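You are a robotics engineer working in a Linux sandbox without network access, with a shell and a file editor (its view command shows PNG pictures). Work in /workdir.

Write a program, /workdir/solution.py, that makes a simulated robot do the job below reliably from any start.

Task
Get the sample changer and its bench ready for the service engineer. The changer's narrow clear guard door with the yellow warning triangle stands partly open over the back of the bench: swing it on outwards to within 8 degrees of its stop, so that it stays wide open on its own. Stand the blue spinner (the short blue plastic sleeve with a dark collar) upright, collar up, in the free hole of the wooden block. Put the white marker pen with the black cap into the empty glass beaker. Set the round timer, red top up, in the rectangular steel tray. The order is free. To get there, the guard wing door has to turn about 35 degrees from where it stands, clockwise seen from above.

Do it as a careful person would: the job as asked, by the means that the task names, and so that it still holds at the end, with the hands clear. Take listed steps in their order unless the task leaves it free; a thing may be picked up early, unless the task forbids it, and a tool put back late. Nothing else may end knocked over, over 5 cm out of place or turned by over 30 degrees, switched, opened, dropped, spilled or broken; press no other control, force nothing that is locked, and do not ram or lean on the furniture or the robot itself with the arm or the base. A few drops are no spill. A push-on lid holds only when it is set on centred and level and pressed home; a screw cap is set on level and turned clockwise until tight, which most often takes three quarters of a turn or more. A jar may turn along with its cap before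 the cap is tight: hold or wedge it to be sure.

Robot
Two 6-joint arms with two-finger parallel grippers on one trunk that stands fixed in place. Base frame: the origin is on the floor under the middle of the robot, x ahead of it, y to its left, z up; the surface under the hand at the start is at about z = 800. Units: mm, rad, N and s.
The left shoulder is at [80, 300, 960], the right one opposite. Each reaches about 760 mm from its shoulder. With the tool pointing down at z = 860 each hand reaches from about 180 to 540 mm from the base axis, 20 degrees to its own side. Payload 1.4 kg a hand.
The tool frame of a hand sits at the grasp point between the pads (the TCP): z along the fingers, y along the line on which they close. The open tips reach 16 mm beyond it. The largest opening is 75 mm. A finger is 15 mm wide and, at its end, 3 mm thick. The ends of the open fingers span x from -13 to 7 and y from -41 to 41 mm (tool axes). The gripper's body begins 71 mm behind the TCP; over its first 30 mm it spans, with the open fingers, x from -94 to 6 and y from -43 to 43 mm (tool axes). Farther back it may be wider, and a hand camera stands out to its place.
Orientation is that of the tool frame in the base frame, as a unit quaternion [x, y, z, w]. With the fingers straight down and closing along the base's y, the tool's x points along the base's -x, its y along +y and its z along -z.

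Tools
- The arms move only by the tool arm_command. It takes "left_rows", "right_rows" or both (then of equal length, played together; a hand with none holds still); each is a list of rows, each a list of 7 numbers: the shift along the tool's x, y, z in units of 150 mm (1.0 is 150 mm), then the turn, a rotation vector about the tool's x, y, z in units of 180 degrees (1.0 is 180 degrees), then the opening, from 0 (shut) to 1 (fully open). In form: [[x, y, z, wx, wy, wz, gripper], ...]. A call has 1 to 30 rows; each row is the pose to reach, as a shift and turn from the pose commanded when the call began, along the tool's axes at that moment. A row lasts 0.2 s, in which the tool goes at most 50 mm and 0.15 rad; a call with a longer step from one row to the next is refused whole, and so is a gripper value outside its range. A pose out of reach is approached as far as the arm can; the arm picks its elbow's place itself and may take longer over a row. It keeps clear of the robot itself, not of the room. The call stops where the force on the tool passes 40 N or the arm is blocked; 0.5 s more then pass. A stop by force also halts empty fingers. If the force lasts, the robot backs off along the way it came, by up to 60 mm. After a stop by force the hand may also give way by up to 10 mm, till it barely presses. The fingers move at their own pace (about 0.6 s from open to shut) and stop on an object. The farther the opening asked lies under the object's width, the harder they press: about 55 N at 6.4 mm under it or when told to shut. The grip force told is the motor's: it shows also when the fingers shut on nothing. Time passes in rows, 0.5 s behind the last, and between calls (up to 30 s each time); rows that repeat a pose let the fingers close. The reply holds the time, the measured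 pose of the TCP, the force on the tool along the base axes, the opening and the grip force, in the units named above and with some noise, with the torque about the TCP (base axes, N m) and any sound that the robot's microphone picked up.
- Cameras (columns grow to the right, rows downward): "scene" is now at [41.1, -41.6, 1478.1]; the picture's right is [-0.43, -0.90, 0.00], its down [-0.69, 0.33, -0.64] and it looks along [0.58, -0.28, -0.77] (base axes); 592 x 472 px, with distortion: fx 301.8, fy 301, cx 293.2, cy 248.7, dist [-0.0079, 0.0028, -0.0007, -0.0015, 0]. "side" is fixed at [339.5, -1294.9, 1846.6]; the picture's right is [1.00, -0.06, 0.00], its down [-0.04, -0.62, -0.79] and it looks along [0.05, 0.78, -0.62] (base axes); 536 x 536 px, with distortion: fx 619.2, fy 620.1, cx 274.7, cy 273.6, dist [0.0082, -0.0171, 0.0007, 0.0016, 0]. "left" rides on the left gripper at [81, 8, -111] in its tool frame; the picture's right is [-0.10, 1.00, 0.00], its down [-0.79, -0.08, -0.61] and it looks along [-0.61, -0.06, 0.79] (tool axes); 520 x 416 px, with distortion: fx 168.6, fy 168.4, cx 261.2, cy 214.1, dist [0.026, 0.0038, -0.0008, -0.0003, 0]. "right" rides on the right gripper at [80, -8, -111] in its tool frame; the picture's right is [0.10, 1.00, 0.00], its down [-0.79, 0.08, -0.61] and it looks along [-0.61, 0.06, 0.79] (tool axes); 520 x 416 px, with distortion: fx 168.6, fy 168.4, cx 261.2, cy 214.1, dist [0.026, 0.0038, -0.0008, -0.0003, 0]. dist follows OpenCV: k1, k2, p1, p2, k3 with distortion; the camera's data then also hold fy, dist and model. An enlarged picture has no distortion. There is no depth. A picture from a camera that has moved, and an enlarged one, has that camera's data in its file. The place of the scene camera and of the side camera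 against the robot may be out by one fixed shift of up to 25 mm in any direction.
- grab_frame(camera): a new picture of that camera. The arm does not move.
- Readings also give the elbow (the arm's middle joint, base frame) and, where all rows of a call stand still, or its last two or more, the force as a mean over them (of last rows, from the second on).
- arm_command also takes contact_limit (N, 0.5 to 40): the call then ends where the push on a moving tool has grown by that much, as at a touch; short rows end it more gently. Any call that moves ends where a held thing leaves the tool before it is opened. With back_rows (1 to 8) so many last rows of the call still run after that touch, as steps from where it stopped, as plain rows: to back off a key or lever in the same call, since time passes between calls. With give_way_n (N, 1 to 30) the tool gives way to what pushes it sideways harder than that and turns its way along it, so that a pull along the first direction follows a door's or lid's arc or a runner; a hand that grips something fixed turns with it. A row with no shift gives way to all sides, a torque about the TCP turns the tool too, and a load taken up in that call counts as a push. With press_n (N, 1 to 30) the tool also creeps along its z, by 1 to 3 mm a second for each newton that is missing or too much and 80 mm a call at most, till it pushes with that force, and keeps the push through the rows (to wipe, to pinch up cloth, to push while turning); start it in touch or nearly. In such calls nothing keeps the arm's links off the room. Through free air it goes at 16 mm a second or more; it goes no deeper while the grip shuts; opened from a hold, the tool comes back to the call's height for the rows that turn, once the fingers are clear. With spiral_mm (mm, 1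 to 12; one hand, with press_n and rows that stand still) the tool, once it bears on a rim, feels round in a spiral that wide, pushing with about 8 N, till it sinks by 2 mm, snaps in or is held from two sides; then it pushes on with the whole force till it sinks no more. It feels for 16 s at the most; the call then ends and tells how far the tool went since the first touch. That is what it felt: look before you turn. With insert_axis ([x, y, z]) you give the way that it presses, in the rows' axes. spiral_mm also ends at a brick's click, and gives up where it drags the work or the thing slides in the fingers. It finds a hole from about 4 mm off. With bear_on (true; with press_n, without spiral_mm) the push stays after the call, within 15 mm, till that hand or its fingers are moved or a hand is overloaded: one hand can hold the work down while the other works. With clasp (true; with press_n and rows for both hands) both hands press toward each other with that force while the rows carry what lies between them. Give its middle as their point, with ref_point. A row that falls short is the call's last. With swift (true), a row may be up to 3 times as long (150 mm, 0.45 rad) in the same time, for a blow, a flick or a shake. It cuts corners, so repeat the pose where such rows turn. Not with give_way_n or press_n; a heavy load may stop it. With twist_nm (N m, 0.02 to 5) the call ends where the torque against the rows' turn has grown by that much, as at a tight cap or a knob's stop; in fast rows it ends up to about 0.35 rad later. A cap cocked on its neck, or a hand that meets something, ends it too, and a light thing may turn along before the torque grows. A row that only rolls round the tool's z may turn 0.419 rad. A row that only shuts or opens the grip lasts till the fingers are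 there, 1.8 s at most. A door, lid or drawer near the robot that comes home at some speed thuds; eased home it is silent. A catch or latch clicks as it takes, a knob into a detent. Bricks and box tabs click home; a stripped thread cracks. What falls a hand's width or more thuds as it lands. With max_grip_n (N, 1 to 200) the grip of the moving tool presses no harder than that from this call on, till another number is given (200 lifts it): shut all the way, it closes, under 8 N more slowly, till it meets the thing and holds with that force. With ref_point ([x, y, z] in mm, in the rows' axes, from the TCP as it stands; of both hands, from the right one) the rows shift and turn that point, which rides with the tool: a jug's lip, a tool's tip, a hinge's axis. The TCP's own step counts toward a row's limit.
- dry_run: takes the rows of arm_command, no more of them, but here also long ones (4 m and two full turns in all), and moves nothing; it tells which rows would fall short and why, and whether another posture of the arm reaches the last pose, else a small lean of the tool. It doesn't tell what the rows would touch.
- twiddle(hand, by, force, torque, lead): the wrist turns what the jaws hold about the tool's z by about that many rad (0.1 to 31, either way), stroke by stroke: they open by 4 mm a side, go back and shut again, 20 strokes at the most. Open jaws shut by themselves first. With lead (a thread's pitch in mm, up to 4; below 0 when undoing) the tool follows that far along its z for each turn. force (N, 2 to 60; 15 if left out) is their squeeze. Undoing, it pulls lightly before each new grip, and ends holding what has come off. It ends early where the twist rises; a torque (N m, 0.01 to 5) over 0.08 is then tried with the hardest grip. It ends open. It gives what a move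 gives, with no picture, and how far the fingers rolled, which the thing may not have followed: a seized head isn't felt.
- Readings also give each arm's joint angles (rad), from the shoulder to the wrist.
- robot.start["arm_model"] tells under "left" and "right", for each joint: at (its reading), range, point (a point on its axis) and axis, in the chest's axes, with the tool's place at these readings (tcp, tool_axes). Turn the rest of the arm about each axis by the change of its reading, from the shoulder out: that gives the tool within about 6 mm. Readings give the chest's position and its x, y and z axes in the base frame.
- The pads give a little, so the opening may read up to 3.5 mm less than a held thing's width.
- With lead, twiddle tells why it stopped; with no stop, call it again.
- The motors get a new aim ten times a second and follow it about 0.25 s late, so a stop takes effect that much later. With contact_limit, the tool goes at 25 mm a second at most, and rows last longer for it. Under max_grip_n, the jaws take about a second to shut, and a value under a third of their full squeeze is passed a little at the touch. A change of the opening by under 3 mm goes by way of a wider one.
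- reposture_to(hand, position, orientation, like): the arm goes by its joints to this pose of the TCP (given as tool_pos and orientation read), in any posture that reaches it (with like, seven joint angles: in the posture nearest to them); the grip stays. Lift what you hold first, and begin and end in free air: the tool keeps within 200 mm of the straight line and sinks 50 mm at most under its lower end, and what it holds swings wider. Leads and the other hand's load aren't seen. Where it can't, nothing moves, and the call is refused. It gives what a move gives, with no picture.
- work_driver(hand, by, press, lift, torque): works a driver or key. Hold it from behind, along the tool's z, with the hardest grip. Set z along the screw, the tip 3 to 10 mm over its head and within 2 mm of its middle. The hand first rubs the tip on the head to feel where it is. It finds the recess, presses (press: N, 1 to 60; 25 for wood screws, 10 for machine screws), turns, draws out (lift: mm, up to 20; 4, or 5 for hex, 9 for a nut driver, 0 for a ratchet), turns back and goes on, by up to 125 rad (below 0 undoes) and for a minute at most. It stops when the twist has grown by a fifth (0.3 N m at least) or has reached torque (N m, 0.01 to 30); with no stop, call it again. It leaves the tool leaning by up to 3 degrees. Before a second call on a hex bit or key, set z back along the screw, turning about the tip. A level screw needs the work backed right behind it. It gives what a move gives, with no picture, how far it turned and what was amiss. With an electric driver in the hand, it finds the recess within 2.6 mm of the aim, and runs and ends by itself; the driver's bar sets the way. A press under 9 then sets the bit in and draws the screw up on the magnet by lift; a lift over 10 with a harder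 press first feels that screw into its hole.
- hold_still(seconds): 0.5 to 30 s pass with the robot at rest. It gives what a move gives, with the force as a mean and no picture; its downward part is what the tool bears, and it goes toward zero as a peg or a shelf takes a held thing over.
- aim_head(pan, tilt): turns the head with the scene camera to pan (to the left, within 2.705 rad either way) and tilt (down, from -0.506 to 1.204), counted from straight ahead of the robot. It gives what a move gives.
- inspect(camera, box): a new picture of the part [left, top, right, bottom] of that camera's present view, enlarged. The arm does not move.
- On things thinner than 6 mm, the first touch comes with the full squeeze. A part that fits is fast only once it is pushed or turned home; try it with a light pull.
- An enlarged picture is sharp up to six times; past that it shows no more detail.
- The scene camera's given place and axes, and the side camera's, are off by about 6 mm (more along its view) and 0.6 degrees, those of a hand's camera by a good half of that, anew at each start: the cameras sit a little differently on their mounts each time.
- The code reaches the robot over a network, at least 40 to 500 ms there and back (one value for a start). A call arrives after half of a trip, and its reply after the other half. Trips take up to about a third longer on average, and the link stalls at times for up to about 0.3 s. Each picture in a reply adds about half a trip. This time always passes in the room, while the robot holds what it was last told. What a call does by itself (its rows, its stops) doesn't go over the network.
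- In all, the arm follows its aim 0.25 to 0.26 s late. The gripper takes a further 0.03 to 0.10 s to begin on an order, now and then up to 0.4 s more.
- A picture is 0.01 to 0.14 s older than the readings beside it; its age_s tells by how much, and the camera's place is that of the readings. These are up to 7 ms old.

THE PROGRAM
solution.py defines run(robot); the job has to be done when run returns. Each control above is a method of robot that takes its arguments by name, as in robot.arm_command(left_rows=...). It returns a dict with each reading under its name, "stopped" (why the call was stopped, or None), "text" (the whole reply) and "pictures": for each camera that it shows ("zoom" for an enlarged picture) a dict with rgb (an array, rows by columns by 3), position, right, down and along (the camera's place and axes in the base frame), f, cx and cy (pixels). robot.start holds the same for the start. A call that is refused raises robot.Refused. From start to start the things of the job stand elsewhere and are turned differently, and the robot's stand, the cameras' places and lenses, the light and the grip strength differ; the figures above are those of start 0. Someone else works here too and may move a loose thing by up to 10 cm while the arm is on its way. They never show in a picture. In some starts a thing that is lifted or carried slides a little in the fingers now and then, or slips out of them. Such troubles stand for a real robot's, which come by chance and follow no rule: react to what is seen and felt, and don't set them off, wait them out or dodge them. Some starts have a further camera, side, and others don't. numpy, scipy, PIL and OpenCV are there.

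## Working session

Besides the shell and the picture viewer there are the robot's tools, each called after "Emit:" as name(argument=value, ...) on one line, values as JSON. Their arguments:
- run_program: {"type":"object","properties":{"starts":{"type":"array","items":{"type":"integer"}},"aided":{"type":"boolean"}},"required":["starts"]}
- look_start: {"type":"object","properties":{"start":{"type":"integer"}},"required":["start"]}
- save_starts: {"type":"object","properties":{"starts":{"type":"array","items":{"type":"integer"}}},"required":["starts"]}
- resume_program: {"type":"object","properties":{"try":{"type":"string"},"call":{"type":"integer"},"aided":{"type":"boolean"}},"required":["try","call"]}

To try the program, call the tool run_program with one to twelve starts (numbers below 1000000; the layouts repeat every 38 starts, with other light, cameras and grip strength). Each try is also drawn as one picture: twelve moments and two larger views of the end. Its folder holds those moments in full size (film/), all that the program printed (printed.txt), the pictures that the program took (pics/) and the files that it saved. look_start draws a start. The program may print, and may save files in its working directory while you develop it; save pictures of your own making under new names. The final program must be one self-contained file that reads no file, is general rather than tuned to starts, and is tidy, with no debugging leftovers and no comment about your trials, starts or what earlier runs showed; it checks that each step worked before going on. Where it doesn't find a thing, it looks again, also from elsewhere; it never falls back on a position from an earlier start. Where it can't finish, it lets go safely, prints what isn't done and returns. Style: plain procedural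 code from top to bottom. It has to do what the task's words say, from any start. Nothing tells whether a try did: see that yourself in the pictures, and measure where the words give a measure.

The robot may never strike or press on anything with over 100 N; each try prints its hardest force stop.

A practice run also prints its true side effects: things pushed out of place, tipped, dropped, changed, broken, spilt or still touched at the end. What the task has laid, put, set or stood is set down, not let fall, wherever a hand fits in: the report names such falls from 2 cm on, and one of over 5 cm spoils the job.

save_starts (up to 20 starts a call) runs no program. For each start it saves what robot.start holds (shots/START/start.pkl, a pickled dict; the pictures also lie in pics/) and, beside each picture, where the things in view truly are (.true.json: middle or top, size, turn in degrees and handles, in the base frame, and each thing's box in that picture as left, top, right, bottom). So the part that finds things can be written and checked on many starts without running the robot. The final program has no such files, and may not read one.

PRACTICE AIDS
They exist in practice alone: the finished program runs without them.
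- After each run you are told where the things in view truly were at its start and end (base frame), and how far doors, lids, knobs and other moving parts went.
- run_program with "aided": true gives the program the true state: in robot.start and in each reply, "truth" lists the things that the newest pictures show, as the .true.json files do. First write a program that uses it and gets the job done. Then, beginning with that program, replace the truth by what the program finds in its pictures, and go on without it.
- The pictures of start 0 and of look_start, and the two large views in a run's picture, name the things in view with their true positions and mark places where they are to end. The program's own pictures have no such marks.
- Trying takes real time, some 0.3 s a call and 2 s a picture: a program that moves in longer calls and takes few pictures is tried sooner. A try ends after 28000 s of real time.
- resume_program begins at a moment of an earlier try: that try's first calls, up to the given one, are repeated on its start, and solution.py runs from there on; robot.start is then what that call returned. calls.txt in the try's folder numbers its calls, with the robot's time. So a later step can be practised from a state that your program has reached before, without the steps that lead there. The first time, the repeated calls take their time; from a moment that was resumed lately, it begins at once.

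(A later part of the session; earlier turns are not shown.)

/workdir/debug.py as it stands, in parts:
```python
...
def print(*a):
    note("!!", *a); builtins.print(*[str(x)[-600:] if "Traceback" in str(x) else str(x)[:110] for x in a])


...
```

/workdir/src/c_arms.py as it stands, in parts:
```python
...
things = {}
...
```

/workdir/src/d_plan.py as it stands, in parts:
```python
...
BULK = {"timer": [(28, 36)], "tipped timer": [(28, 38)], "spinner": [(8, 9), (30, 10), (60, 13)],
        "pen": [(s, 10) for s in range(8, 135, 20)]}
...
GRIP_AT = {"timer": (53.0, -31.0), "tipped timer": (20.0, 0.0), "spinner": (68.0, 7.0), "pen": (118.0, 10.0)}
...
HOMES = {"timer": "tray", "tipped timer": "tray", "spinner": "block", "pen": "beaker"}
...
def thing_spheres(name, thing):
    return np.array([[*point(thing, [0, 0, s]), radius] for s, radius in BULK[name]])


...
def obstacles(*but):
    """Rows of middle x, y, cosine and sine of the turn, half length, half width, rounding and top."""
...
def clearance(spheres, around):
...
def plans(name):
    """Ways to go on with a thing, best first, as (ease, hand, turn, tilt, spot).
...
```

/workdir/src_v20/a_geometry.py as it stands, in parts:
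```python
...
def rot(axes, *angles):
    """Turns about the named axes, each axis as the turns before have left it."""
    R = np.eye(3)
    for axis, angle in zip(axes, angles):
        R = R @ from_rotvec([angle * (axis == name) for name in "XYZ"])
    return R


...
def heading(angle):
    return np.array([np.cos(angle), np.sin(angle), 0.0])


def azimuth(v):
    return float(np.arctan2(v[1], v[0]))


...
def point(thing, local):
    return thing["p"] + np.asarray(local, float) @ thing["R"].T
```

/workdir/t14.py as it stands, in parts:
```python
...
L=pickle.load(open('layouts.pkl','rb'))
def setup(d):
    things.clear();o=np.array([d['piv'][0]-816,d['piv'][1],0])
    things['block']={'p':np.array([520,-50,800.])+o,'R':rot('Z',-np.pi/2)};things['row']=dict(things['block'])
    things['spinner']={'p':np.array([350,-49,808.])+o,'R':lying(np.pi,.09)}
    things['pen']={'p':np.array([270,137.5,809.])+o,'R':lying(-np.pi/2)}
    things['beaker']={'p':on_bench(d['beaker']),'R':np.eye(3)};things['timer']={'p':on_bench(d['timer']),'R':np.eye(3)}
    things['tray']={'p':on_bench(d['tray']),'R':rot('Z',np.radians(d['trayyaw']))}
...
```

View /workdir/runs/021_start1/film.png

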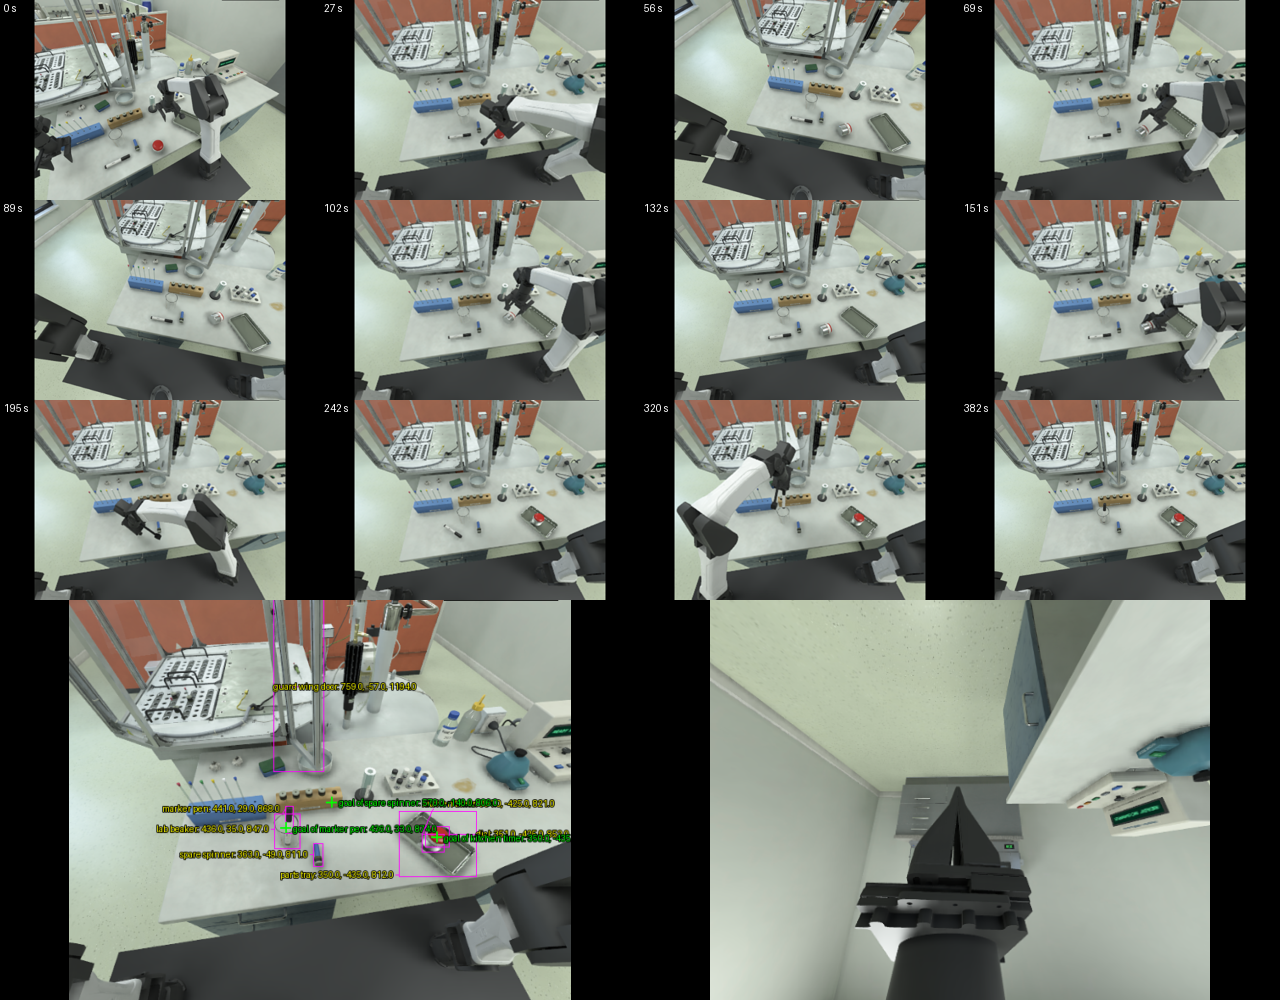

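```bash
cd /workdir && ./L 21 16 | grep -v "seen " | cut -c1-170 | head -90
```

```text
[0 0] mount left [-2.8  0.4  4.9] 0.62
[0 0] mount right [ 5.5 -3.3 -8.8] 0.57
[11 17] row {p [515.   51.8 800. ] x [  0.3 -57.3   0. ] z [ 0.   0.  57.3] s 0.83}
[19 17] TIP ()
[27 17] plan (1.09 timer right 4.19 -0.30 None)
[32 30] far timer {p [290.2 -75.  807.1] x [57.1 -4.2  0.6] z [-0.7 -1.  57.3] s 1.00} shift [-6.1 -5.3  0. ]
[34 31] near timer {p [290.2 -75.  807.1] x [57.1 -4.2  0.6] z [-0.7 -1.  57.3] s 0.00} [0. 0. 0.]
!! timer: it is not where it was seen
[46 39] plan (0.95 timer right 2.36 0.00 None)
[50 47] far timer {p [ 253.7 -141.5  806.9] x [57.3  1.7  0.6] z [-0.6 -0.7 57.3] s 1.00} shift [10.4 10.4  0. ]
[52 48] near timer {p [ 253.2 -140.3  807. ] x [57.3  1.5  0.6] z [-0.6 -1.5 57.3] s 1.00} [-0.6  0.5  0.1]
[54 49] near timer {p [ 253.  -140.1  806.5] x [57.3  1.3  0.7] z [-0.7 -1.7 57.3] s 0.98} [-0.2 -0.  -0.4]
[55 52] grasp timer [ 252.9 -140.5  829.2] truth (253.00 -149.00 817.00)
[59 55] in hand timer [ -0.6   0.  -30.3] -0.80 -> [ -0.3  -1.1 -30.3] [-0.6 -0.6] (0.63 0.63)
[59 55] placing 1.03 7.50 0 50.37
[64 59] in hand timer [ -0.3  -1.1 -30.3] -0.61 -> [ -0.1  -0.9 -29.4] [-0.8 -1.1] (0.77 0.77)
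[64 59] confirm tray ([-10. -10.   0.] [ 0.   0.  57.3] 0.51)
[69 68] in hand timer [ -0.1  -0.9 -29.4] -0.78 -> [ -0.6  -1.1 -29.5] [-0.8 -1.5] (0.77 0.77)
[69 68] foot [ 376.  -365.6  807.8]
[82 77] plan (0.56 spinner left 3.14 0.00 {p [344.3 115.6 808. ] x [ -2.7  -4.4 -57.1] z [-29.5 -48.9   5.2] s 0.83})
[88 88] far spinner {p [348.9  38.2 810.2] x [ -3.3   0.3 -57.2] z [-56.9   5.6   3.3] s 0.90} shift [  2.3 -10.2  -0. ]
[90 90] near spinner {p [347.2  38.4 812.1] x [ -3.6   0.4 -57.2] z [-56.9   5.6   3.6] s 0.88} [-1.6  0.2  2.3]
[94 92] near spinner {p [346.8  38.6 812.8] x [ -3.7   0.4 -57.2] z [-56.9   5.6   3.7] s 0.87} [-0.4  0.1  0.8]
[96 94] grasp spinner [279.7  44.2 825. ] truth (313.00 51.00 811.00)
[100 98] in hand spinner [0.6 0.  7.8] 86.03 -> [-3.1  0.1 12.8] [86.7 -0.2] (0.77 0.77)
[119 120] plan (1.01 spinner left 0.00 0.52 None)
[124 133] far spinner {p [350.4  99.2 808.9] x [ -2.6  -4.4 -57.1] z [-29.3 -49.    5.1] s 1.00} shift [-0.4 -3.4  0. ]
[126 135] near spinner {p [348.6 100.8 809.8] x [ -2.6  -4.3 -57.1] z [-28.9 -49.2   5. ] s 1.00} [-1.3  1.3  0.8]
[129 136] near spinner {p [349.  101.1 809.8] x [ -2.5  -4.2 -57.1] z [-28.7 -49.3   4.9] s 0.98} [ 0.5  0.2 -0.2]
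[131 138] grasp spinner [314.9  43.8 821.7] truth (331.00 79.00 811.00)
[135 142] in hand spinner [-4.  -0.   4.8] -55.38 -> [-3.4 -0.9  9.1] [-56.7   0.3] (1.00 1.00)
[139 146] in hand spinner [-3.4 -0.9  9.1] -56.74 -> [-4.2 -0.7 11.1] [-58.1   0.6] (1.00 1.00)
[142 150] in hand spinner [-4.2 -0.7 11.1] -58.08 -> [-4.5 -0.8 12.1] [-58.9   0.5] (1.00 1.00)
[145 153] in hand spinner [-4.5 -0.8 12.1] -58.93 -> [-5.  -0.8 13.2] [-59.6   0.6] (1.00 1.00)
[148 157] in hand spinner [-5.  -0.8 13.2] -59.61 -> [-5.6 -1.  13.3] [-60.    0.4] (1.00 1.00)
[148 157] placing 1.13 7.50 45 55.74
[153 164] in hand spinner [-5.  -0.8 13.2] -59.61 -> [-5.7 -0.3 11.8] [-59.1   0.7] (0.95 0.95)
[153 164] confirm block ([ 3.7 11.8 10.6] [ 0.1 -2.  57.3] 0.89)
[156 166] in hand spinner [-5.7 -0.3 11.8] -59.10 -> [-3.4  0.1  5.9] [-56.    0.5] (0.98 0.98)
[156 166] hole [518.4 -37.3 864. ] 1.00 gap [ 1.1  0.6 42.5] [ 0.8 -3.1]
[156 166] truth spinner [ -3.  -2. 131.] 4 115.00 (899.00 975.00)
[158 168] in hand spinner [-3.4  0.1  5.9] -56.00 -> [-2.4  0.4  4.5] [-54.9   0.6] (0.97 0.97)
[158 168] hole [518.4 -38.1 864. ] 1.00 gap [ 0.7 -0.1 32.7] [ 0.3 -1.3]
[158 168] truth spinner [ -2.  -1. 121.] 1 115.00 (890.00 964.00)
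[160 169] in hand spinner [-2.4  0.4  4.5] -54.93 -> [-2.3  0.4  4.1] [-54.7   0.6] (0.98 0.98)
[160 169] hole [517.9 -38.5 863.9] 1.00 gap [ 0.1  0.5 23.7] [ 0.1 -1.5]
[160 169] truth spinner [ -1.   0. 112.] 1 115.00 (881.00 955.00)
[162 170] in hand spinner [-2.3  0.4  4.1] -54.74 -> [-2.7  0.4  4. ] [-54.6   0.7] (0.97 0.97)
[162 170] hole [518.2 -39.  863.4] 1.00 gap [-1.5 -1.  13.4] [-0.1 -0.2]
[162 170] truth spinner [ -1.   1. 101.] 0 115.00 (870.00 945.00)
[164 171] in hand spinner [-2.7  0.4  4. ] -54.58 -> [-2.7  0.5  4.4] [-54.9   0.6] (0.97 0.97)
[164 171] hole [518.3 -39.5 863.2] 0.98 gap [-1.8 -1.   8. ] [0.2 0.5]
[164 171] truth spinner [-1.  1. 96.] 1 115.00 (865.00 939.00)
[166 172] in hand spinner [-2.7  0.5  4.4] -54.92 -> [-2.7  0.5  4.7] [-55.2   0.7] (0.95 0.95)
[166 172] hole [518.1 -39.4 863.4] 0.72 gap [-2.  -1.2  3.7] [0.5 1.1]
[166 172] truth spinner [-1.  2. 92.] 1 115.00 (861.00 935.00)
[168 173] in hand spinner [-2.7  0.5  4.7] -55.24 -> [-3.1  0.3  4.9] [-55.4   0.7] (0.97 0.97)
[168 173] hole [518.4 -39.6 863.6] 0.67 gap [-0.5  0.3  1.1] [0.4 1.2]
[168 173] truth spinner [ 0.  0. 89.] 1 115.00 (858.00 933.00)
[169 179] depth 1.51
[172 183] placing 0.96 15.00 45 55.43
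[176 184] in hand spinner [-3.1  0.3  4.9] -55.41 -> [-2.6 -0.2  5.5] [-55.3   0.5] (0.98 0.98)
[176 184] confirm block ([2.3 9.7 9.1] [ 0.7 -1.8 57.3] 0.89)
[179 187] in hand spinner [-2.6 -0.2  5.5] -55.34 -> [-2.3  0.6  3.6] [-54.5   0.5] (0.97 0.97)
[179 187] hole [517.  -38.1 863.8] 1.00 gap [ 5.  -1.6 41.9] [-0.  -0.6]
[179 187] truth spinner [  1.  -4. 131.] 0 123.00 (900.00 974.00)
[181 188] in hand spinner [-2.3  0.6  3.6] -54.54 -> [-2.4  0.2  3.8] [-54.6   0.7] (0.92 0.92)
[181 188] hole [517.  -39.2 864.1] 1.00 gap [-1.1 -0.  18.3] [0.7 0.2]
[181 188] truth spinner [  3.   1. 107.] 1 123.00 (875.00 950.00)
[183 189] in hand spinner [-2.4  0.2  3.8] -54.59 -> [-2.5  0.5  4. ] [-54.5   0.6] (0.92 0.92)
[183 189] hole [516.9 -39.3 863.8] 1.00 gap [-1.2  0.1 18.4] [0.8 0.1]
[183 189] truth spinner [  3.   1. 107.] 1 123.00 (875.00 950.00)
[185 190] in hand spinner [-2.5  0.5  4. ] -54.48 -> [-2.3  0.3  3.7] [-54.5   0.7] (0.97 0.97)
[185 190] hole [516.9 -39.4 863.9] 1.00 gap [ 0.2  1.4 18.3] [ 0.5 -0.2]
[185 190] truth spinner [  4.   0. 107.] 1 123.00 (875.00 950.00)
[187 192] in hand spinner [-2.3  0.3  3.7] -54.47 -> [-2.1  0.2  3.2] [-54.3   0.7] (0.93 0.93)
[187 192] hole [516.8 -40.  863.8] 1.00 gap [-0.9  0.3  6.7] [ 0.8 -0.1]
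[187 192] truth spinner [ 3.  1. 95.] 1 123.00 (863.00 938.00)
[189 192] in hand spinner [-2.1  0.2  3.2] -54.29 -> [-2.4  0.7  3.6] [-54.3   0.7] (0.93 0.93)
[189 192] hole [517.  -40.5 863.4] 1.00 gap [-1.3 -0.8  5.7] [ 0.8 -0.1]
[189 192] truth spinner [ 3.  2. 93.] 1 123.00 (862.00 937.00)
[191 194] in hand spinner [-2.4  0.7  3.6] -54.31 -> [-2.6  0.4  4. ] [-54.7   0.5] (0.93 0.93)
[191 194] hole [516.8 -40.4 863.3] 0.98 gap [0.  0.7 4.9] [0.5 0. ]
[191 194] truth spinner [ 4.  0. 93.] 1 123.00 (862.00 936.00)
[192 200] depth 1.92
[194 202] placing 0.91 15.00 45 55.43
[200 205] in hand spinner [-2.6  0.4  4. ] -54.75 -> [-2.3  0.2  4.7] [-55.    0.6] (0.97 0.97)
[200 205] confirm block ([ 2.4  8.6 10. ] [ 0.6 -1.8 57.3] 0.88)
[204 208] in hand spinner [-2.3  0.2  4.7] -55.01 -> [-2.   0.5  3.8] [-54.5   0.4] (0.97 0.97)
[204 208] hole [517.1 -38.3 863.8] 1.00 gap [ 3.4  4.8 42. ] [ 0.2 -0.5]
```

```bash
cd /workdir && ./L 21 29 | grep -v "seen " | cut -c1-170 | head -70; grep -n -B8 "fell short" runs/021_start29/log.txt | cut -c1-260 | head -50
```

```text
[0 0] mount left [-0.9  2.5 -4.6] 0.60
[0 0] mount right [-0.4  0.4 -1.6] 0.62
[11 18] row {p [561.4 -84.5 800. ] x [  0.2 -57.3   0. ] z [ 0.   0.  57.3] s 0.83}
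[19 18] TIP ((0.63 2.09))
[23 27] far timer {p [ 402.4 -209.1  803. ] x [57.3 -1.5  0.4] z [-0.4 -2.4 57.2] s 1.00} shift [ 6.1 -6.2  0. ]
[26 29] near timer {p [ 403.  -211.4  803.7] x [57.3 -1.3  0.5] z [-0.6 -2.5 57.2] s 1.00} [ 0.5 -2.3  0.6]
[28 30] near timer {p [ 402.9 -211.6  803.7] x [57.3 -0.7  0.6] z [-0.6 -2.5 57.2] s 1.00} [-0.1 -0.2 -0. ]
[29 32] grasp timer [ 401.9 -215.   825.6] truth (403.00 -219.00 817.00)
[33 36] in hand timer [-15.7  -0.  -26.7] -33.66 -> [-16.7  -1.2 -26.5] [-33.4  -1. ] (0.43 0.43)
        ['the right forearm leant on something, up to 5 N']
        ['right hand out of reach, approached as far as the arm can: row 6 (row 6: joint 4 at its end (1 is at the shoulder); short by 16.0 mm and 0.0 rad)']
!! tip failed the arm fell short
        ['right hand out of reach, approached as far as the arm can: row 1 (row 1: joint 4 at its end (1 is at the shoulder); short by 9.0 mm and 0.0 rad)']
!! timer: the arm fell short
[70 66] plan (0.61 tipped timer right 0.00 0.65 None)
[74 75] far tipped timer {p [ 396.9 -203.   824.9] x [ -0.5   0.4 -57.3] z [ 28.2 -49.9  -0.5] s 0.80} shift [ 5.9 -8.4 -0. ]
[76 76] near tipped timer {p [ 396.5 -205.3  825.2] x [  0.3  -0.5 -57.3] z [ 27.5 -50.3   0.6] s 0.73} [-0.6 -2.4  0.7]
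[78 77] near tipped timer {p [ 395.6 -204.8  830.8] x [  0.2  -0.2 -57.3] z [ 27.3 -50.4   0.3] s 0.67} [-1.   0.4  5.5]
[79 79] grasp tipped timer [ 405.6 -222.3  832.6] truth (401.00 -216.00 831.00)
[83 83] in hand tipped timer [-0.9 -0.   1.4] -52.31 -> [-4.8  0.9  3. ] [-53.1   0.2] (0.68 0.68)
[83 83] placing 1.16 37.50 0 39.74
[105 108] plan (0.59 pen right 3.14 -0.30 {p [425.3  28.8 809. ] x [  0.   -0.  -57.3] z [-49.4 -29.    0. ] s 0.64})
[110 120] far pen {p [319.5 104.9 816.9] x [  0.1   3.2 -57.2] z [ -0.6 -57.2  -3.2] s 0.78} shift [-6.2 17.9  0. ]
[113 123] near pen {p [318.2  97.9 819.8] x [  0.1   3.5 -57.2] z [ -0.6 -57.2  -3.5] s 0.94} [-1.3 -6.9  2.2]
[117 125] near pen {p [320.3  96.6 820.5] x [  0.1   3.5 -57.2] z [ -0.9 -57.2  -3.5] s 0.92} [ 1.6 -1.3  0.6]
[119 128] grasp pen [319.4 -20.9 823.1] truth (320.00 20.00 809.00)
[123 132] in hand pen [3.2 0.  9.4] 76.05 -> [ 2.3 -0.7 11.3] [76.6 -0.6] (0.79 0.79)
[141 155] plan (0.90 pen left 0.00 0.52 None)
[147 170] far pen {p [428.8  30.3 812.1] x [ -0.1   0.2 -57.3] z [-50.6 -26.9  -0. ] s 0.84} shift [  7.4 -20.5   0. ]
[161 183] plan (1.13 pen left 0.00 0.52 None)
[167 199] far pen {p [428.5  29.6 817.2] x [  0.9   0.2 -57.3] z [-50.6 -26.8  -0.9] s 0.96} shift [-0.4 -0.4  0. ]
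[169 201] near pen {p [427.1  28.8 816.7] x [  0.9   0.2 -57.3] z [-50.6 -26.9  -0.9] s 0.96} [-1.4 -1.  -0.6]
[171 202] near pen {p [426.8  27.9 816.6] x [  0.9   0.1 -57.3] z [-50.7 -26.8  -0.9] s 0.96} [-0.4 -0.7  0.1]
[172 203] grasp pen [322.9 -27.9 825.4] truth (365.00 7.00 809.00)
[176 207] in hand pen [-5.3 -0.   9.1] -60.96 -> [-6.   1.1  9.3] [-61.1   0.1] (0.97 0.97)
[180 211] in hand pen [-6.   1.1  9.3] -61.10 -> [-5.9  1.2  9.2] [-61.1   0.2] (0.96 0.96)
[183 215] in hand pen [-5.9  1.2  9.2] -61.09 -> [-5.7  0.9  9.3] [-61.1   0.3] (0.95 0.95)
[186 218] in hand pen [-5.7  0.9  9.3] -61.14 -> [-5.7  0.9  9.4] [-61.1   0.3] (0.93 0.93)
[189 222] in hand pen [-5.7  0.9  9.4] -61.14 -> [-5.9  0.9  9.3] [-61.1   0.2] (0.96 0.96)
[189 222] placing 1.18 15.00 70 49.32
[195 231] in hand pen [-5.7  0.9  9.4] -61.14 -> [-7.1  1.7  7.4] [-60.2   0.6] (0.89 0.89)
[195 231] confirm beaker ([ 5.4 14.3  5. ] [-1.8 -2.6 57.2] 0.59)
[199 242] depth 93.51
[212 253] plan (0.67 spinner right 3.14 0.00 {p [ 372.6 -148.3  808. ] x [ -3.9   3.4 -57.1] z [-43.2  37.3   5.2] s 0.80})
[217 264] far spinner {p [399.1 -91.1 809.8] x [ -3.4   0.2 -57.2] z [-57.2   1.9   3.4] s 0.90} shift [ 2.1 -7.5 -0. ]
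[220 266] near spinner {p [397.6 -93.8 812.5] x [ -3.9   0.1 -57.2] z [-57.1   2.    3.9] s 0.87} [-1.5 -2.6  3.3]
[222 267] near spinner {p [398.  -94.2 812.8] x [ -3.8   0.  -57.2] z [-57.1   2.    3.8] s 0.87} [ 0.4 -0.4  0.2]
[224 269] grasp spinner [329.8 -92.5 824. ] truth (363.00 -99.00 811.00)
[228 273] in hand spinner [-0.3  0.   6.7] 86.07 -> [-3.7 -0.5 10.6] [87.1  0.3] (0.78 0.78)
[245 293] plan (1.16 spinner right 0.00 0.52 None)
[250 307] far spinner {p [ 369.4 -132.8  804.4] x [ -4.1   3.4 -57.1] z [-44.1  36.2   5.3] s 1.00} shift [-6.6 -1.7 -0. ]
[252 308] near spinner {p [ 368.9 -134.   806. ] x [ -4.8   4.1 -57. ] z [-44.   36.2   6.3] s 1.00} [-0.4 -1.3  2.7]
[254 309] near spinner {p [ 368.5 -133.9  806. ] x [ -5.1   4.5 -56.9] z [-43.9  36.2   6.8] s 0.98} [-0.3  0.1  0.5]
[255 311] grasp spinner [316.1 -91.2 820.1] truth (348.00 -117.00 812.00)
[258 314] in hand spinner [-3.  -0.   5.3] -53.37 -> [-4.2  0.8 12.6] [-52.7   0.4] (0.97 0.97)
[262 318] in hand spinner [-4.2  0.8 12.6] -52.65 -> [-4.5  0.9 13. ] [-52.4   0.4] (0.97 0.97)
[265 321] in hand spinner [-4.5  0.9 13. ] -52.42 -> [-4.5  0.8 13.4] [-52.3   0.5] (0.97 0.97)
[268 325] in hand spinner [-4.5  0.8 13.4] -52.32 -> [-4.4  0.8 13.4] [-52.2   0.5] (0.98 0.98)
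[271 328] in hand spinner [-4.4  0.8 13.4] -52.22 -> [-4.5  0.8 13.1] [-52.1   0.4] (0.98 0.98)
[271 328] placing 1.18 37.50 45 53.78
[277 336] in hand spinner [-4.4  0.8 13.4] -52.22 -> [-4.3  0.  11.7] [-51.3   0.4] (0.93 0.93)
[277 336] confirm block ([11.6 -8.5 12.6] [-1.8 -1.4 57.3] 0.89)
[280 338] in hand spinner [-4.3  0.  11.7] -51.32 -> [-1.9  0.3  6.1] [-48.7   0.2] (0.92 0.92)
[280 338] hole [ 569.6 -188.7  866.6] 1.00 gap [ 2.3 -0.5 42.9] [ 1.6 -2. ]
[280 338] truth spinner [ -3.  -4. 132.] 3 127.00 (901.00 976.00)
[282 340] in hand spinner [-1.9  0.3  6.1] -48.69 -> [-1.8  0.4  6. ] [-48.5   0.3] (0.97 0.97)
[282 340] hole [ 569.5 -189.   866.3] 1.00 gap [-0.5  2.3 33.6] [ 0.7 -0.5]
[282 340] truth spinner [  1.  -1. 123.] 1 127.00 (892.00 966.00)
[284 342] in hand spinner [-1.8  0.4  6. ] -48.48 -> [-1.8  0.5  6.3] [-48.7   0.3] (0.93 0.93)
[284 342] hole [ 569.2 -189.1  865.8] 1.00 gap [-1.   2.2 24.3] [ 0.6 -0.5]
31-    #34 mv r n14 to [ 401.2 -215.6  873.8] err [ 5.8 -1.6  4.5] rot 3.0 F [-6.5  2.  -1.4] open 61.0  
32-    #35 mv r n1 to [ 401.2 -215.6  873.8] err [ 4.3 -0.3  2.2] rot 1.2 F [-2.7  1.8  1.7] open 61.0  
33-    #36 mv r n1 to [ 401.2 -215.6  873.8] err [-1.7  0.1 -1.3] rot 0.5 F [ 2.3  0.7 -2. ] open 61.0  
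34-    #37 mv r n1 to [ 399.5 -215.5  792.5] err [-2.6  3.3 44.6] rot 1.8 F [-0.4 -0.6  2.8] open 61.0 press 
35-        ['the right forearm leant on something, up to 5 N']
36-    #38 mv r n4 to [ 396.9 -212.2  837.1] err [0.3 0.  0.5] rot 0.0 F [ 0.3 -0.2 -0.3] open 75.0 {'max_grip_n': 200} 
37-    #39 mv r n6 to [ 420.5 -253.1  909.4] err [ -5.6   9.9 -22.1] rot 0.5 F [-6.1  2.1  0.4] open 75.0  
38-        ['right hand out of reach, approached as far as the arm can: row 6 (row 6: joint 4 at its end (1 is at the shoulder); short by 16.0 mm and 0.0 rad)']
39:!! tip failed the arm fell short
40-    #40 mv r n3 to [ 414.9 -243.2  932.3] err [ -1.9   0.4 -45.1] rot 0.4 F [ 4.9 -1.1 -0.7] open 75.0  
41-        ['right hand out of reach, approached as far as the arm can: row 1 (row 1: joint 4 at its end (1 is at the shoulder); short by 9.0 mm and 0.0 rad)']
42:!! timer: the arm fell short
```

```bash
cd /workdir && cat t27.py; python3 t27.py 17 | tail -60; ./L 21 16 | grep -E "depth|!!|door"
```

```text
import re,glob,numpy as np,sys
np.set_printoptions(precision=1,suppress=True,linewidth=200)
v=lambda s:np.array(s.split(),float)
for f in sorted(glob.glob('runs/0*/log.txt')):
    if int(f[5:8])<int(sys.argv[1]): continue
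    E=[];hand='';press=[]
    for l in open(f):
        if m:=re.search(r'plan \(\S+ spinner (\w+)',l): hand=m[1][0]
        if m:=re.search(r'placing \S+ (\S+)',l): az=np.radians(float(m[1]))
        if m:=re.search(r'near spinner .* z \[([^\]]*)\]',l): rise=v(m[1])[2]
        if m:=re.search(r'confirm block \(\[[^\]]*\] \[([^\]]*)\]',l): bt=v(m[1])[:2]
        if m:=re.search(r'hole .* gap \[([^\]]*)\] \[([^\]]*)\]',l): g=v(m[1]);gt=v(m[2]);press=[]
        if m:=re.search(r'truth spinner \[([^\]]*)\] (\d+)',l):
            d=np.array([np.cos(az),np.sin(az)]);t=v(m[1]);E.append([t[:2]@d,np.array([g[1],-g[0]])@d,t[2]-87-g[2],int(m[2]),np.array([gt[1],-gt[0]])@d])
        if m:=re.search(r'mv .* err \[([^\]]*)\] rot (\S+) .*press',l): press.append(v(m[1]))
        if (m:=re.search(r'depth (\S+)',l)) and E:
            E=np.array(E);print(f[5:16],hand,'az %3.0f'%np.degrees(az),'centre-gap %.1f'%(E[:,0]-E[:,1]).mean(),'dz %.1f'%E[:,2].mean(),'tilt %.1f est %.1f'%(E[-3:,3].mean(),E[-3:,4].mean()),'rise %.1f blocktilt %.1f'%(rise,bt@d),'| last gap',g,'drift %.1f'%(press[0][:2]@d if press else 0),'depth',m[1]);E=[]
017_start0/ r az  38 centre-gap -3.1 dz 2.2 tilt 1.0 est 0.0 rise 4.3 blocktilt -0.8 | last gap [ 0.8 -0.3  4.5] drift 9.0 depth 2.91
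017_start0/ r az  45 centre-gap -4.1 dz 2.6 tilt 1.0 est -1.1 rise 4.3 blocktilt -0.3 | last gap [ 0.3 -0.9  2.7] drift 7.1 depth 3.35
017_start0/ r az  45 centre-gap -4.8 dz 2.4 tilt 1.0 est -1.1 rise 4.3 blocktilt -0.1 | last gap [0.  0.9 3.4] drift 6.8 depth 3.18
017_start0/ r az  30 centre-gap -4.2 dz 2.4 tilt 1.0 est 0.1 rise 4.4 blocktilt -0.9 | last gap [0.7 0.1 5.9] drift 7.4 depth 3.28
017_start0/ r az  38 centre-gap -4.4 dz 3.0 tilt 1.0 est -1.2 rise 4.4 blocktilt -0.3 | last gap [-0.3 -1.2  0.6] drift 8.5 depth 3.98
017_start0/ r az  38 centre-gap -3.7 dz 1.6 tilt 1.0 est -0.6 rise 4.4 blocktilt -1.3 | last gap [0.  0.6 5.7] drift 6.1 depth 2.66
017_start0/ r az  45 centre-gap -5.5 dz 2.7 tilt 2.0 est -0.2 rise 4.2 blocktilt -0.4 | last gap [-0.3  0.9  2.1] drift 5.4 depth 3.51
017_start2/ r az  45 centre-gap -5.7 dz 3.8 tilt 2.0 est -1.2 rise 5.2 blocktilt -3.1 | last gap [ 0.1 -0.3  5.1] drift 5.2 depth 4.99
017_start2/ r az  38 centre-gap -6.3 dz 4.0 tilt 1.0 est -1.5 rise 5.2 blocktilt -3.3 | last gap [ 0.2 -0.3  4.7] drift 6.5 depth 4.90
017_start2/ r az  38 centre-gap -5.4 dz 4.1 tilt 2.0 est -0.9 rise 5.2 blocktilt -2.9 | last gap [-0.2  0.   1.6] drift 3.5 depth 54.22
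018_start0/ r az  38 centre-gap -2.5 dz 1.5 tilt 2.0 est -0.2 rise 2.7 blocktilt -0.7 | last gap [-0.4  0.3  5.9] drift 3.4 depth 50.91
018_start13 r az  38 centre-gap -3.6 dz 1.7 tilt 4.0 est -1.1 rise 1.9 blocktilt -1.3 | last gap [-0.5  0.8  2. ] drift 3.6 depth 50.85
018_start2/ r az  38 centre-gap -4.0 dz 1.7 tilt 3.7 est -1.7 rise 2.3 blocktilt -3.4 | last gap [ 0.1 -0.1  7.5] drift 2.4 depth 51.29
018_start31 r az  38 centre-gap -3.3 dz 1.3 tilt 3.0 est -0.1 rise 1.5 blocktilt -0.3 | last gap [0.4 0.5 5.1] drift 2.8 depth 50.61
019_start15 r az  45 centre-gap -3.9 dz 2.1 tilt 2.0 est -0.3 rise 0.9 blocktilt -0.0 | last gap [-0.3 -0.3  5.7] drift 4.3 depth 51.63
019_start20 r az   7 centre-gap -2.6 dz 1.2 tilt 2.3 est 0.3 rise 0.1 blocktilt 0.2 | last gap [-0.1 -0.1  2.6] drift 7.8 depth 2.08
019_start20 r az   7 centre-gap 0.4 dz 1.2 tilt 3.0 est -0.6 rise 0.1 blocktilt -0.0 | last gap [ 0.6 -0.3 -0.2] drift 7.2 depth 2.64
019_start20 r az   7 centre-gap -5.1 dz 1.2 tilt 2.0 est 0.2 rise 0.1 blocktilt 0.2 | last gap [-0.1  0.4  3.6] drift 2.6 depth 44.55
019_start25 r az  38 centre-gap -3.6 dz 2.2 tilt 2.0 est 0.3 rise 2.5 blocktilt -1.1 | last gap [-0.8  0.1  5.1] drift 3.8 depth 52.08
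019_start28 l az  15 centre-gap -4.2 dz 1.6 tilt 4.0 est -0.3 rise 3.4 blocktilt 4.1 | last gap [-0.3 -0.4  5.2] drift 5.2 depth 35.28
019_start32 r az  38 centre-gap -4.5 dz 2.1 tilt 3.0 est -0.5 rise 3.5 blocktilt -1.4 | last gap [-0.4 -0.2  5.3] drift 1.2 depth 50.76
019_start34 r az  30 centre-gap -7.2 dz 6.0 tilt 3.0 est -0.6 rise 3.2 blocktilt -0.8 | last gap [-0.1 -0.3  4.7] drift 4.4 depth 54.76
019_start4/ l az  22 centre-gap -3.2 dz 1.8 tilt 3.0 est -0.7 rise 0.5 blocktilt -2.3 | last gap [ 0.7 -0.6  5.8] drift 0.0 depth 52.07
019_start8/ r az  38 centre-gap -4.6 dz 2.9 tilt 3.0 est -0.0 rise 3.2 blocktilt -2.2 | last gap [-0.9  0.   2.4] drift 1.4 depth 52.69
020_start1/ r az  45 centre-gap -2.9 dz 1.8 tilt 2.0 est -0.2 rise 1.3 blocktilt 1.2 | last gap [-0.  -0.1  4.8] drift 4.7 depth 51.50
020_start11 r az  45 centre-gap -1.3 dz 1.0 tilt 1.0 est -0.2 rise 3.2 blocktilt -4.3 | last gap [-0.5  0.6  0.8] drift 2.5 depth 52.47
020_start16 l az  15 centre-gap 27.6 dz 10.0 tilt 52.0 est 0.6 rise 2.6 blocktilt 0.1 | last gap [-1.6 -0.3 -0.2] drift 4.8 depth 46.21
020_start22 r az  45 centre-gap -8.7 dz 2.9 tilt 8.3 est -7.1 rise 0.7 blocktilt -1.5 | last gap [-0.6 -1.   1.1] drift 3.8 depth 23.15
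020_start22 l az  22 centre-gap 25.3 dz 7.7 tilt 40.0 est -0.6 rise 2.7 blocktilt -3.3 | last gap [-0.8  0.2  2. ] drift 4.6 depth 48.48
020_start29 r az  45 centre-gap -1.6 dz 1.4 tilt 0.0 est 0.5 rise 3.9 blocktilt -2.3 | last gap [-0.7 -0.1  5.7] drift 2.2 depth 52.30
020_start3/ r az  45 centre-gap -2.1 dz 1.1 tilt 1.0 est -0.2 rise 1.7 blocktilt 0.8 | last gap [ 0.1 -0.5  4.8] drift 3.5 depth 51.20
020_start37 r az  38 centre-gap -6.8 dz 2.8 tilt 5.0 est -1.3 rise 2.6 blocktilt -2.5 | last gap [0.7 0.5 2.2] drift 3.2 depth 35.71
020_start5/ r az  38 centre-gap -5.4 dz 2.4 tilt 4.0 est -0.7 rise 3.1 blocktilt -1.2 | last gap [-0.2 -0.5  4.7] drift 3.2 depth 44.36
021_start16 l az   7 centre-gap -1.1 dz 1.1 tilt 1.0 est 0.9 rise 4.9 blocktilt -0.2 | last gap [-0.5  0.3  1.1] drift 8.0 depth 1.51
021_start16 l az  15 centre-gap 2.9 dz 1.4 tilt 1.0 est -0.2 rise 4.9 blocktilt 0.2 | last gap [0.  0.7 4.9] drift 4.6 depth 1.92
021_start16 l az  15 centre-gap -3.0 dz 1.2 tilt 1.0 est 0.4 rise 4.9 blocktilt 0.1 | last gap [0.9 2.  8. ] drift 0.0 depth -15.00
021_start16 l az  15 centre-gap -3.0 dz 1.0 tilt 1.0 est 0.3 rise 4.9 blocktilt 0.1 | last gap [ 0.4 -0.1  7. ] drift 1.6 depth 47.72
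021_start29 r az  38 centre-gap -2.5 dz 2.1 tilt 1.0 est -0.1 rise 6.8 blocktilt -2.3 | last gap [-0.6 -1.9  0.6] drift 3.8 depth 52.73
!! timer: it is not where it was seen
[169 179] depth 1.51
[192 200] depth 1.92
[216 215] depth -15.00
[236 233] depth 47.72
[287 300] depth 93.36
[298 308] door {p [815.2 111.2   0. ] x [-29.5 -49.1   0. ] z [ 0.   0.  57.3] s 0.87}
[298 308] door 24.00 0.48
[313 346] door {p [815.2 112.7   0. ] x [-52.3 -23.3   0. ] z [ 0.   0.  57.3] s 0.90} 35.00
!! All done.
```

```bash
cd /workdir && grep -n -A14 "^\[164 171\] in hand" runs/021_start16/log.txt | cut -c1-220; grep -n -A8 "^\[189 192\] truth" runs/021_start16/log.txt | cut -c1-220; grep -l spiral runs/*/solution.py | head
```

```text
171:[164 171] in hand spinner [-2.7  0.4  4. ] -54.58 -> [-2.7  0.5  4.4] [-54.9   0.6] (0.97 0.97)
172-[164 171] hole [518.3 -39.5 863.2] 0.98 gap [-1.8 -1.   8. ] [0.2 0.5]
173-[164 171] truth spinner [-1.  1. 96.] 1 115.00 (865.00 939.00)
174-    #165 mv l n1 to [514.6 -43.3 936.5] err [-1.   1.8 -0.9] rot 0.4 F [-2.7  3.1 -0.1] open 23.4  
175-[166 172] in hand spinner [-2.7  0.5  4.4] -54.92 -> [-2.7  0.5  4.7] [-55.2   0.7] (0.95 0.95)
176-[166 172] hole [518.1 -39.4 863.4] 0.72 gap [-2.  -1.2  3.7] [0.5 1.1]
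177-[166 172] truth spinner [-1.  2. 92.] 1 115.00 (861.00 935.00)
178-    #167 mv l n1 to [514.8 -43.5 933.8] err [ 0.4  0.6 -0.9] rot 0.0 F [-4.5  5.4 -0.1] open 23.4  
179-[168 173] in hand spinner [-2.7  0.5  4.7] -55.24 -> [-3.1  0.3  4.9] [-55.4   0.7] (0.97 0.97)
180-[168 173] hole [518.4 -39.6 863.6] 0.67 gap [-0.5  0.3  1.1] [0.4 1.2]
181-[168 173] truth spinner [ 0.  0. 89.] 1 115.00 (858.00 933.00)
182-    #169 mv l n1 to [515.1 -40.3 857.9] err [ 9.4 -9.9 72.1] rot 4.2 F [ 2.3 -2.9  5.6] open 23.4 press 
183-[169 179] depth 1.51
184-    #170 mv l n6 to [524.5 -51.6 971.5] err [ -4.5   5.  -20.3] rot 3.4 F [-5.3  6.4 -1.8] open 23.4  
185-    #171 mv l n3 to [524.5 -51.6 971.5] err [ -1.8   0.9 -13.5] rot 2.0 F [-1.7  2.9 -2.5] open 23.4  
216:[189 192] truth spinner [ 3.  2. 93.] 1 123.00 (862.00 937.00)
217-    #190 mv l n2 to [517.2 -44.5 933.4] err [0.3 0.5 3. ] rot 0.5 F [ 1.5 -2.  -0.4] open 23.4  
218-[191 194] in hand spinner [-2.4  0.7  3.6] -54.31 -> [-2.6  0.4  4. ] [-54.7   0.5] (0.93 0.93)
219-[191 194] hole [516.8 -40.4 863.3] 0.98 gap [0.  0.7 4.9] [0.5 0. ]
220-[191 194] truth spinner [ 4.  0. 93.] 1 123.00 (862.00 936.00)
221-    #192 mv l n1 to [516.6 -41.6 861.4] err [ 6.  -4.8 68. ] rot 3.0 F [-0.4  0.7  4.5] open 23.4 press 
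222-[192 200] depth 1.92
223-    #193 mv l n6 to [523.1 -47.7 971.3] err [ -2.3   2.6 -14.4] rot 2.2 F [-6.5  7.3 -3.9] open 23.4  
224-    #194 mv l n2 to [523.1 -47.7 971.3] err [-0.5  0.3 -8.2] rot 1.2 F [-1.7  3.2 -1. ] open 23.4  
runs/017_start0/solution.py
runs/017_start13/solution.py
runs/017_start2/solution.py
```

```bash
cd /workdir && cat > t42.py <<'E'
from t14 import *
from multiprocessing import Pool
def solve(n,depth=0):
    P=plans(n)
    if not P: return None
    e,h,turn,tilt,spot=P[0]
    if spot and depth<3:
        things[n]=spot; r=solve(n,depth+1)
        return r and [e]+r
    return None if spot else [e]
def free(n):
    th=things[n]
    sp=thing_spheres(n,th) if n in BULK else np.array([[*point(th,[0,0,40]),38]]) if n=='beaker' else np.array([[*point(th,[x,y,10]),5] for x in np.linspace(-97,97,9) for y in np.linspace(-62,62,7)])
    if n=='timer': sp[:,3]=32
    return clearance(sp,obstacles(n))>GAP and sp[:,0].min()>things['row']['p'][0]-310 and sp[:,0].max()<things['row']['p'][0]
GAP=float(sys.argv[2]) if len(sys.argv)>2 else 10
def one(seed):
    rng=np.random.default_rng(seed);d=L[seed%38]
    while 1:
        setup(d);n=rng.choice(['spinner','pen','timer','beaker','tray','spinner','pen'])
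        sh=rng.uniform(40,100)*heading(rng.uniform(0,6.3));things[n]=dict(things[n],p=things[n]['p']+sh)
        if n in('spinner','pen') and seed%2:
            R=rot('Z',rng.uniform(-3.1,3.1));m=point(things[n],[0,0,50]);things[n]={'p':m+R@(things[n]['p']-m),'R':R@things[n]['R']}
        if free(n): break
    left=['timer','spinner','pen'];res={}
    for _ in range(3):
        for k in left:
            keep=things[k];r=solve(k)
            if r:
                res[k]=min(r);left.remove(k);things.pop(k)
                if k=='timer': things[k]=dict(things['tray'])
                else: things['filled '+HOMES[k]]=things[HOMES[k]]
                break
            things[k]=keep
    info={k:(point(things[k],[0,0,GRIP_AT[k][0]])-things['row']['p'])[:2].round() for k in left}
    az={k:round(np.degrees(azimuth(-things[k]['R'][:,2]))) for k in left if k!='timer'}
    return seed,d['i'],n,sh[:2].round(),left,info,az,(things['beaker']['p']-things['row']['p'])[:2].round(),things['row']['p'][:2],min(res.values(),default=0)
if __name__=='__main__':
    with Pool(4) as p: R=p.map(one,range(int(sys.argv[1])))
    bad=[r for r in R if r[4]]
    for r in bad: print(*r[:-1])
    print(len(bad),len(R),'tight',sum(r[-1]<0.1 for r in R if not r[4]))
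E
nproc; OMP_NUM_THREADS=1 OPENBLAS_NUM_THREADS=1 timeout 560 python3 t42.py 304
```

```text
2
27 27 spinner [42. 41.] ['spinner'] {'spinner': array([-186.,   58.])} {'spinner': -63} [-104.   34.] [520. 150.]
30 30 spinner [55. 36.] ['spinner'] {'spinner': array([-183.,   37.])} {'spinner': 0} [-121.  118.] [520. -50.]
45 7 pen [  7. -71.] ['pen'] {'pen': array([-179.,   90.])} {'pen': -159} [-106.  156.] [520. 150.]
108 32 spinner [ 55. -42.] ['spinner'] {'spinner': array([-183.,  -41.])} {'spinner': 0} [-105.   26.] [ 570. -100.]
115 1 spinner [-66.  41.] ['spinner', 'pen'] {'spinner': array([-282.,   60.]), 'pen': array([-250.,   70.])} {'spinner': -100, 'pen': 90} [-134.   85.] [570. -50.]
157 5 spinner [-72.  56.] ['spinner', 'pen'] {'spinner': array([-287.,   74.]), 'pen': array([-250.,   70.])} {'spinner': -108, 'pen': 90} [-111.  105.] [520.  50.]
167 15 pen [44. 64.] ['pen'] {'pen': array([-141.,  182.])} {'pen': 163} [-161.  103.] [570. -50.]
171 19 spinner [-82. -23.] ['spinner'] {'spinner': array([-305.,   -5.])} {'spinner': -81} [-89.  91.] [520.  50.]
172 20 pen [-58.   9.] ['pen'] {'pen': array([-308.,   78.])} {'pen': 90} [-127.  145.] [520. 150.]
186 34 spinner [ 55. -55.] ['spinner'] {'spinner': array([-183.,  -54.])} {'spinner': 0} [-104.   14.] [520. -50.]
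191 1 beaker [-43. -20.] ['spinner', 'pen'] {'spinner': array([-238.,    1.]), 'pen': array([-250.,   70.])} {'spinner': 0, 'pen': 90} [-177.   65.] [570. -50.]
195 5 spinner [36. 67.] ['spinner'] {'spinner': array([-175.,   84.])} {'spinner': -119} [-111.  105.] [520.  50.]
245 17 pen [51. 45.] ['pen'] {'pen': array([-245.,  232.])} {'pen': -47} [-169.  270.] [520. -50.]
262 34 spinner [ 58. -48.] ['spinner'] {'spinner': array([-180.,  -47.])} {'spinner': 0} [-104.   14.] [520. -50.]
272 6 spinner [61. -5.] ['spinner'] {'spinner': array([-177.,   -4.])} {'spinner': 0} [-89.  64.] [520. -50.]
275 9 pen [86. 17.] ['pen'] {'pen': array([-184.,  219.])} {'pen': -73} [-119.  235.] [520. -50.]
286 20 pen [53. 67.] ['pen'] {'pen': array([-197.,  136.])} {'pen': 90} [-127.  145.] [520. 150.]
292 26 beaker [-63. -54.] ['pen'] {'pen': array([-250.,   70.])} {'pen': 90} [-171.   72.] [520. 150.]
18 304 tight 7
```

```bash
cd /workdir && grep -h -B1 -A0 -E "moved|not where" runs/0{14,15,16,17,18,19,20,21}*/log.txt | cut -c1-150 | grep -v "^--" | head -40; ls runs | wc -l
```

```text
[35 38] near timer {p [ 391.1 -156.9  802. ] x [57.3  0.6 -0. ] z [ 0.  -0.3 57.3] s 0.02} [-5.2 -1.1 -2.6]
!! timer: it is not where it was seen
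[100 114] near timer {p [ 207.4 -226.8  804.8] x [57.3 -0.7 -0.5] z [ 0.5  0.5 57.3] s 0.00} [0. 0. 0.]
!! timer: it is not where it was seen
[183 255] confirm block None
!! spinner: the block is not where it was seen
[70 75] near pen {p [259.6 232.7 809.7] x [  0.4  -2.2 -57.3] z [  1.2 -57.2   2.2] s 0.36} [0.5 4.9 1.9]
!! pen: it is not where it was seen
[138 159] confirm block None
!! spinner: the block is not where it was seen
[218 274] confirm block None
!! spinner: the block is not where it was seen
[105 126] near pen {p [271.  446.2 809.1] x [  0.1  -0.1 -57.3] z [ -0.8 -57.3   0.1] s 0.00} [0. 0. 0.]
!! pen: it is not where it was seen
[68 85] near pen {p [318.3  95.8 815.8] x [ -0.    2.2 -57.3] z [  1.4 -57.2  -2.2] s 0.00} [0. 0. 0.]
!! pen: it is not where it was seen
    #70 mv l n11 to [273.1 136.5 909. ] err [-3.2  0.5  0.3] rot 0.5 F [-2.3  3.1  0.2] open 74.9  
!! pen: it is not where it was seen
    #87 mv r n22 to [273.1 136.5 909. ] err [-2.1 -0.8  6.4] rot 0.7 F [1.2 2.  1.6] open 74.9  
!! pen: it is not where it was seen
[236 317] near pen {p [274.3 326.9 806.5] x [ -0.1  -0.3 -57.3] z [ -0.6 -57.3   0.3] s 0.00} [0. 0. 0.]
!! pen: it is not where it was seen
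[33 36] near timer {p [ 313.8 -190.   804.4] x [57.2  3.   1.8] z [-1.7 -1.6 57.2] s 0.00} [0. 0. 0.]
!! timer: it is not where it was seen
[102 119] far pen {p [392.1 127.1 808.4] x [ -1.3  -0.8 -57.3] z [-38.9 -42.    1.5] s 0.96} shift [-12.7 -27.9   0. ]
!! pen: it has been moved
[119 144] far pen {p [392.3 127.6 808.4] x [ -1.2  -0.9 -57.3] z [-39.  -42.    1.5] s 0.97} shift [-12.6 -27.4   0. ]
!! pen: it has been moved
[136 169] far pen {p [392.4 127.2 808. ] x [ -1.2  -1.  -57.3] z [-39.  -42.    1.6] s 0.96} shift [-12.5 -27.8   0. ]
!! pen: it has been moved
[153 194] far pen {p [392.5 127.1 808.1] x [ -1.2  -0.8 -57.3] z [-38.9 -42.    1.4] s 0.95} shift [-12.3 -28.    0. ]
!! pen: it has been moved
[276 339] confirm beaker None
!! pen: the beaker is not where it was seen
[302 383] near pen {p [396.2 126.3 807.2] x [ -0.8  -1.  -57.3] z [-40.5 -40.5   1.3] s 0.11} [-0.7  5.7  2.5]
!! pen: it is not where it was seen
[334 424] confirm beaker None
!! pen: the beaker is not where it was seen
[372 482] confirm beaker None
!! pen: the beaker is not where it was seen
52grep: runs/014*/log.txt: No such file or directory
grep: runs/016*/log.txt: No such file or directory
```

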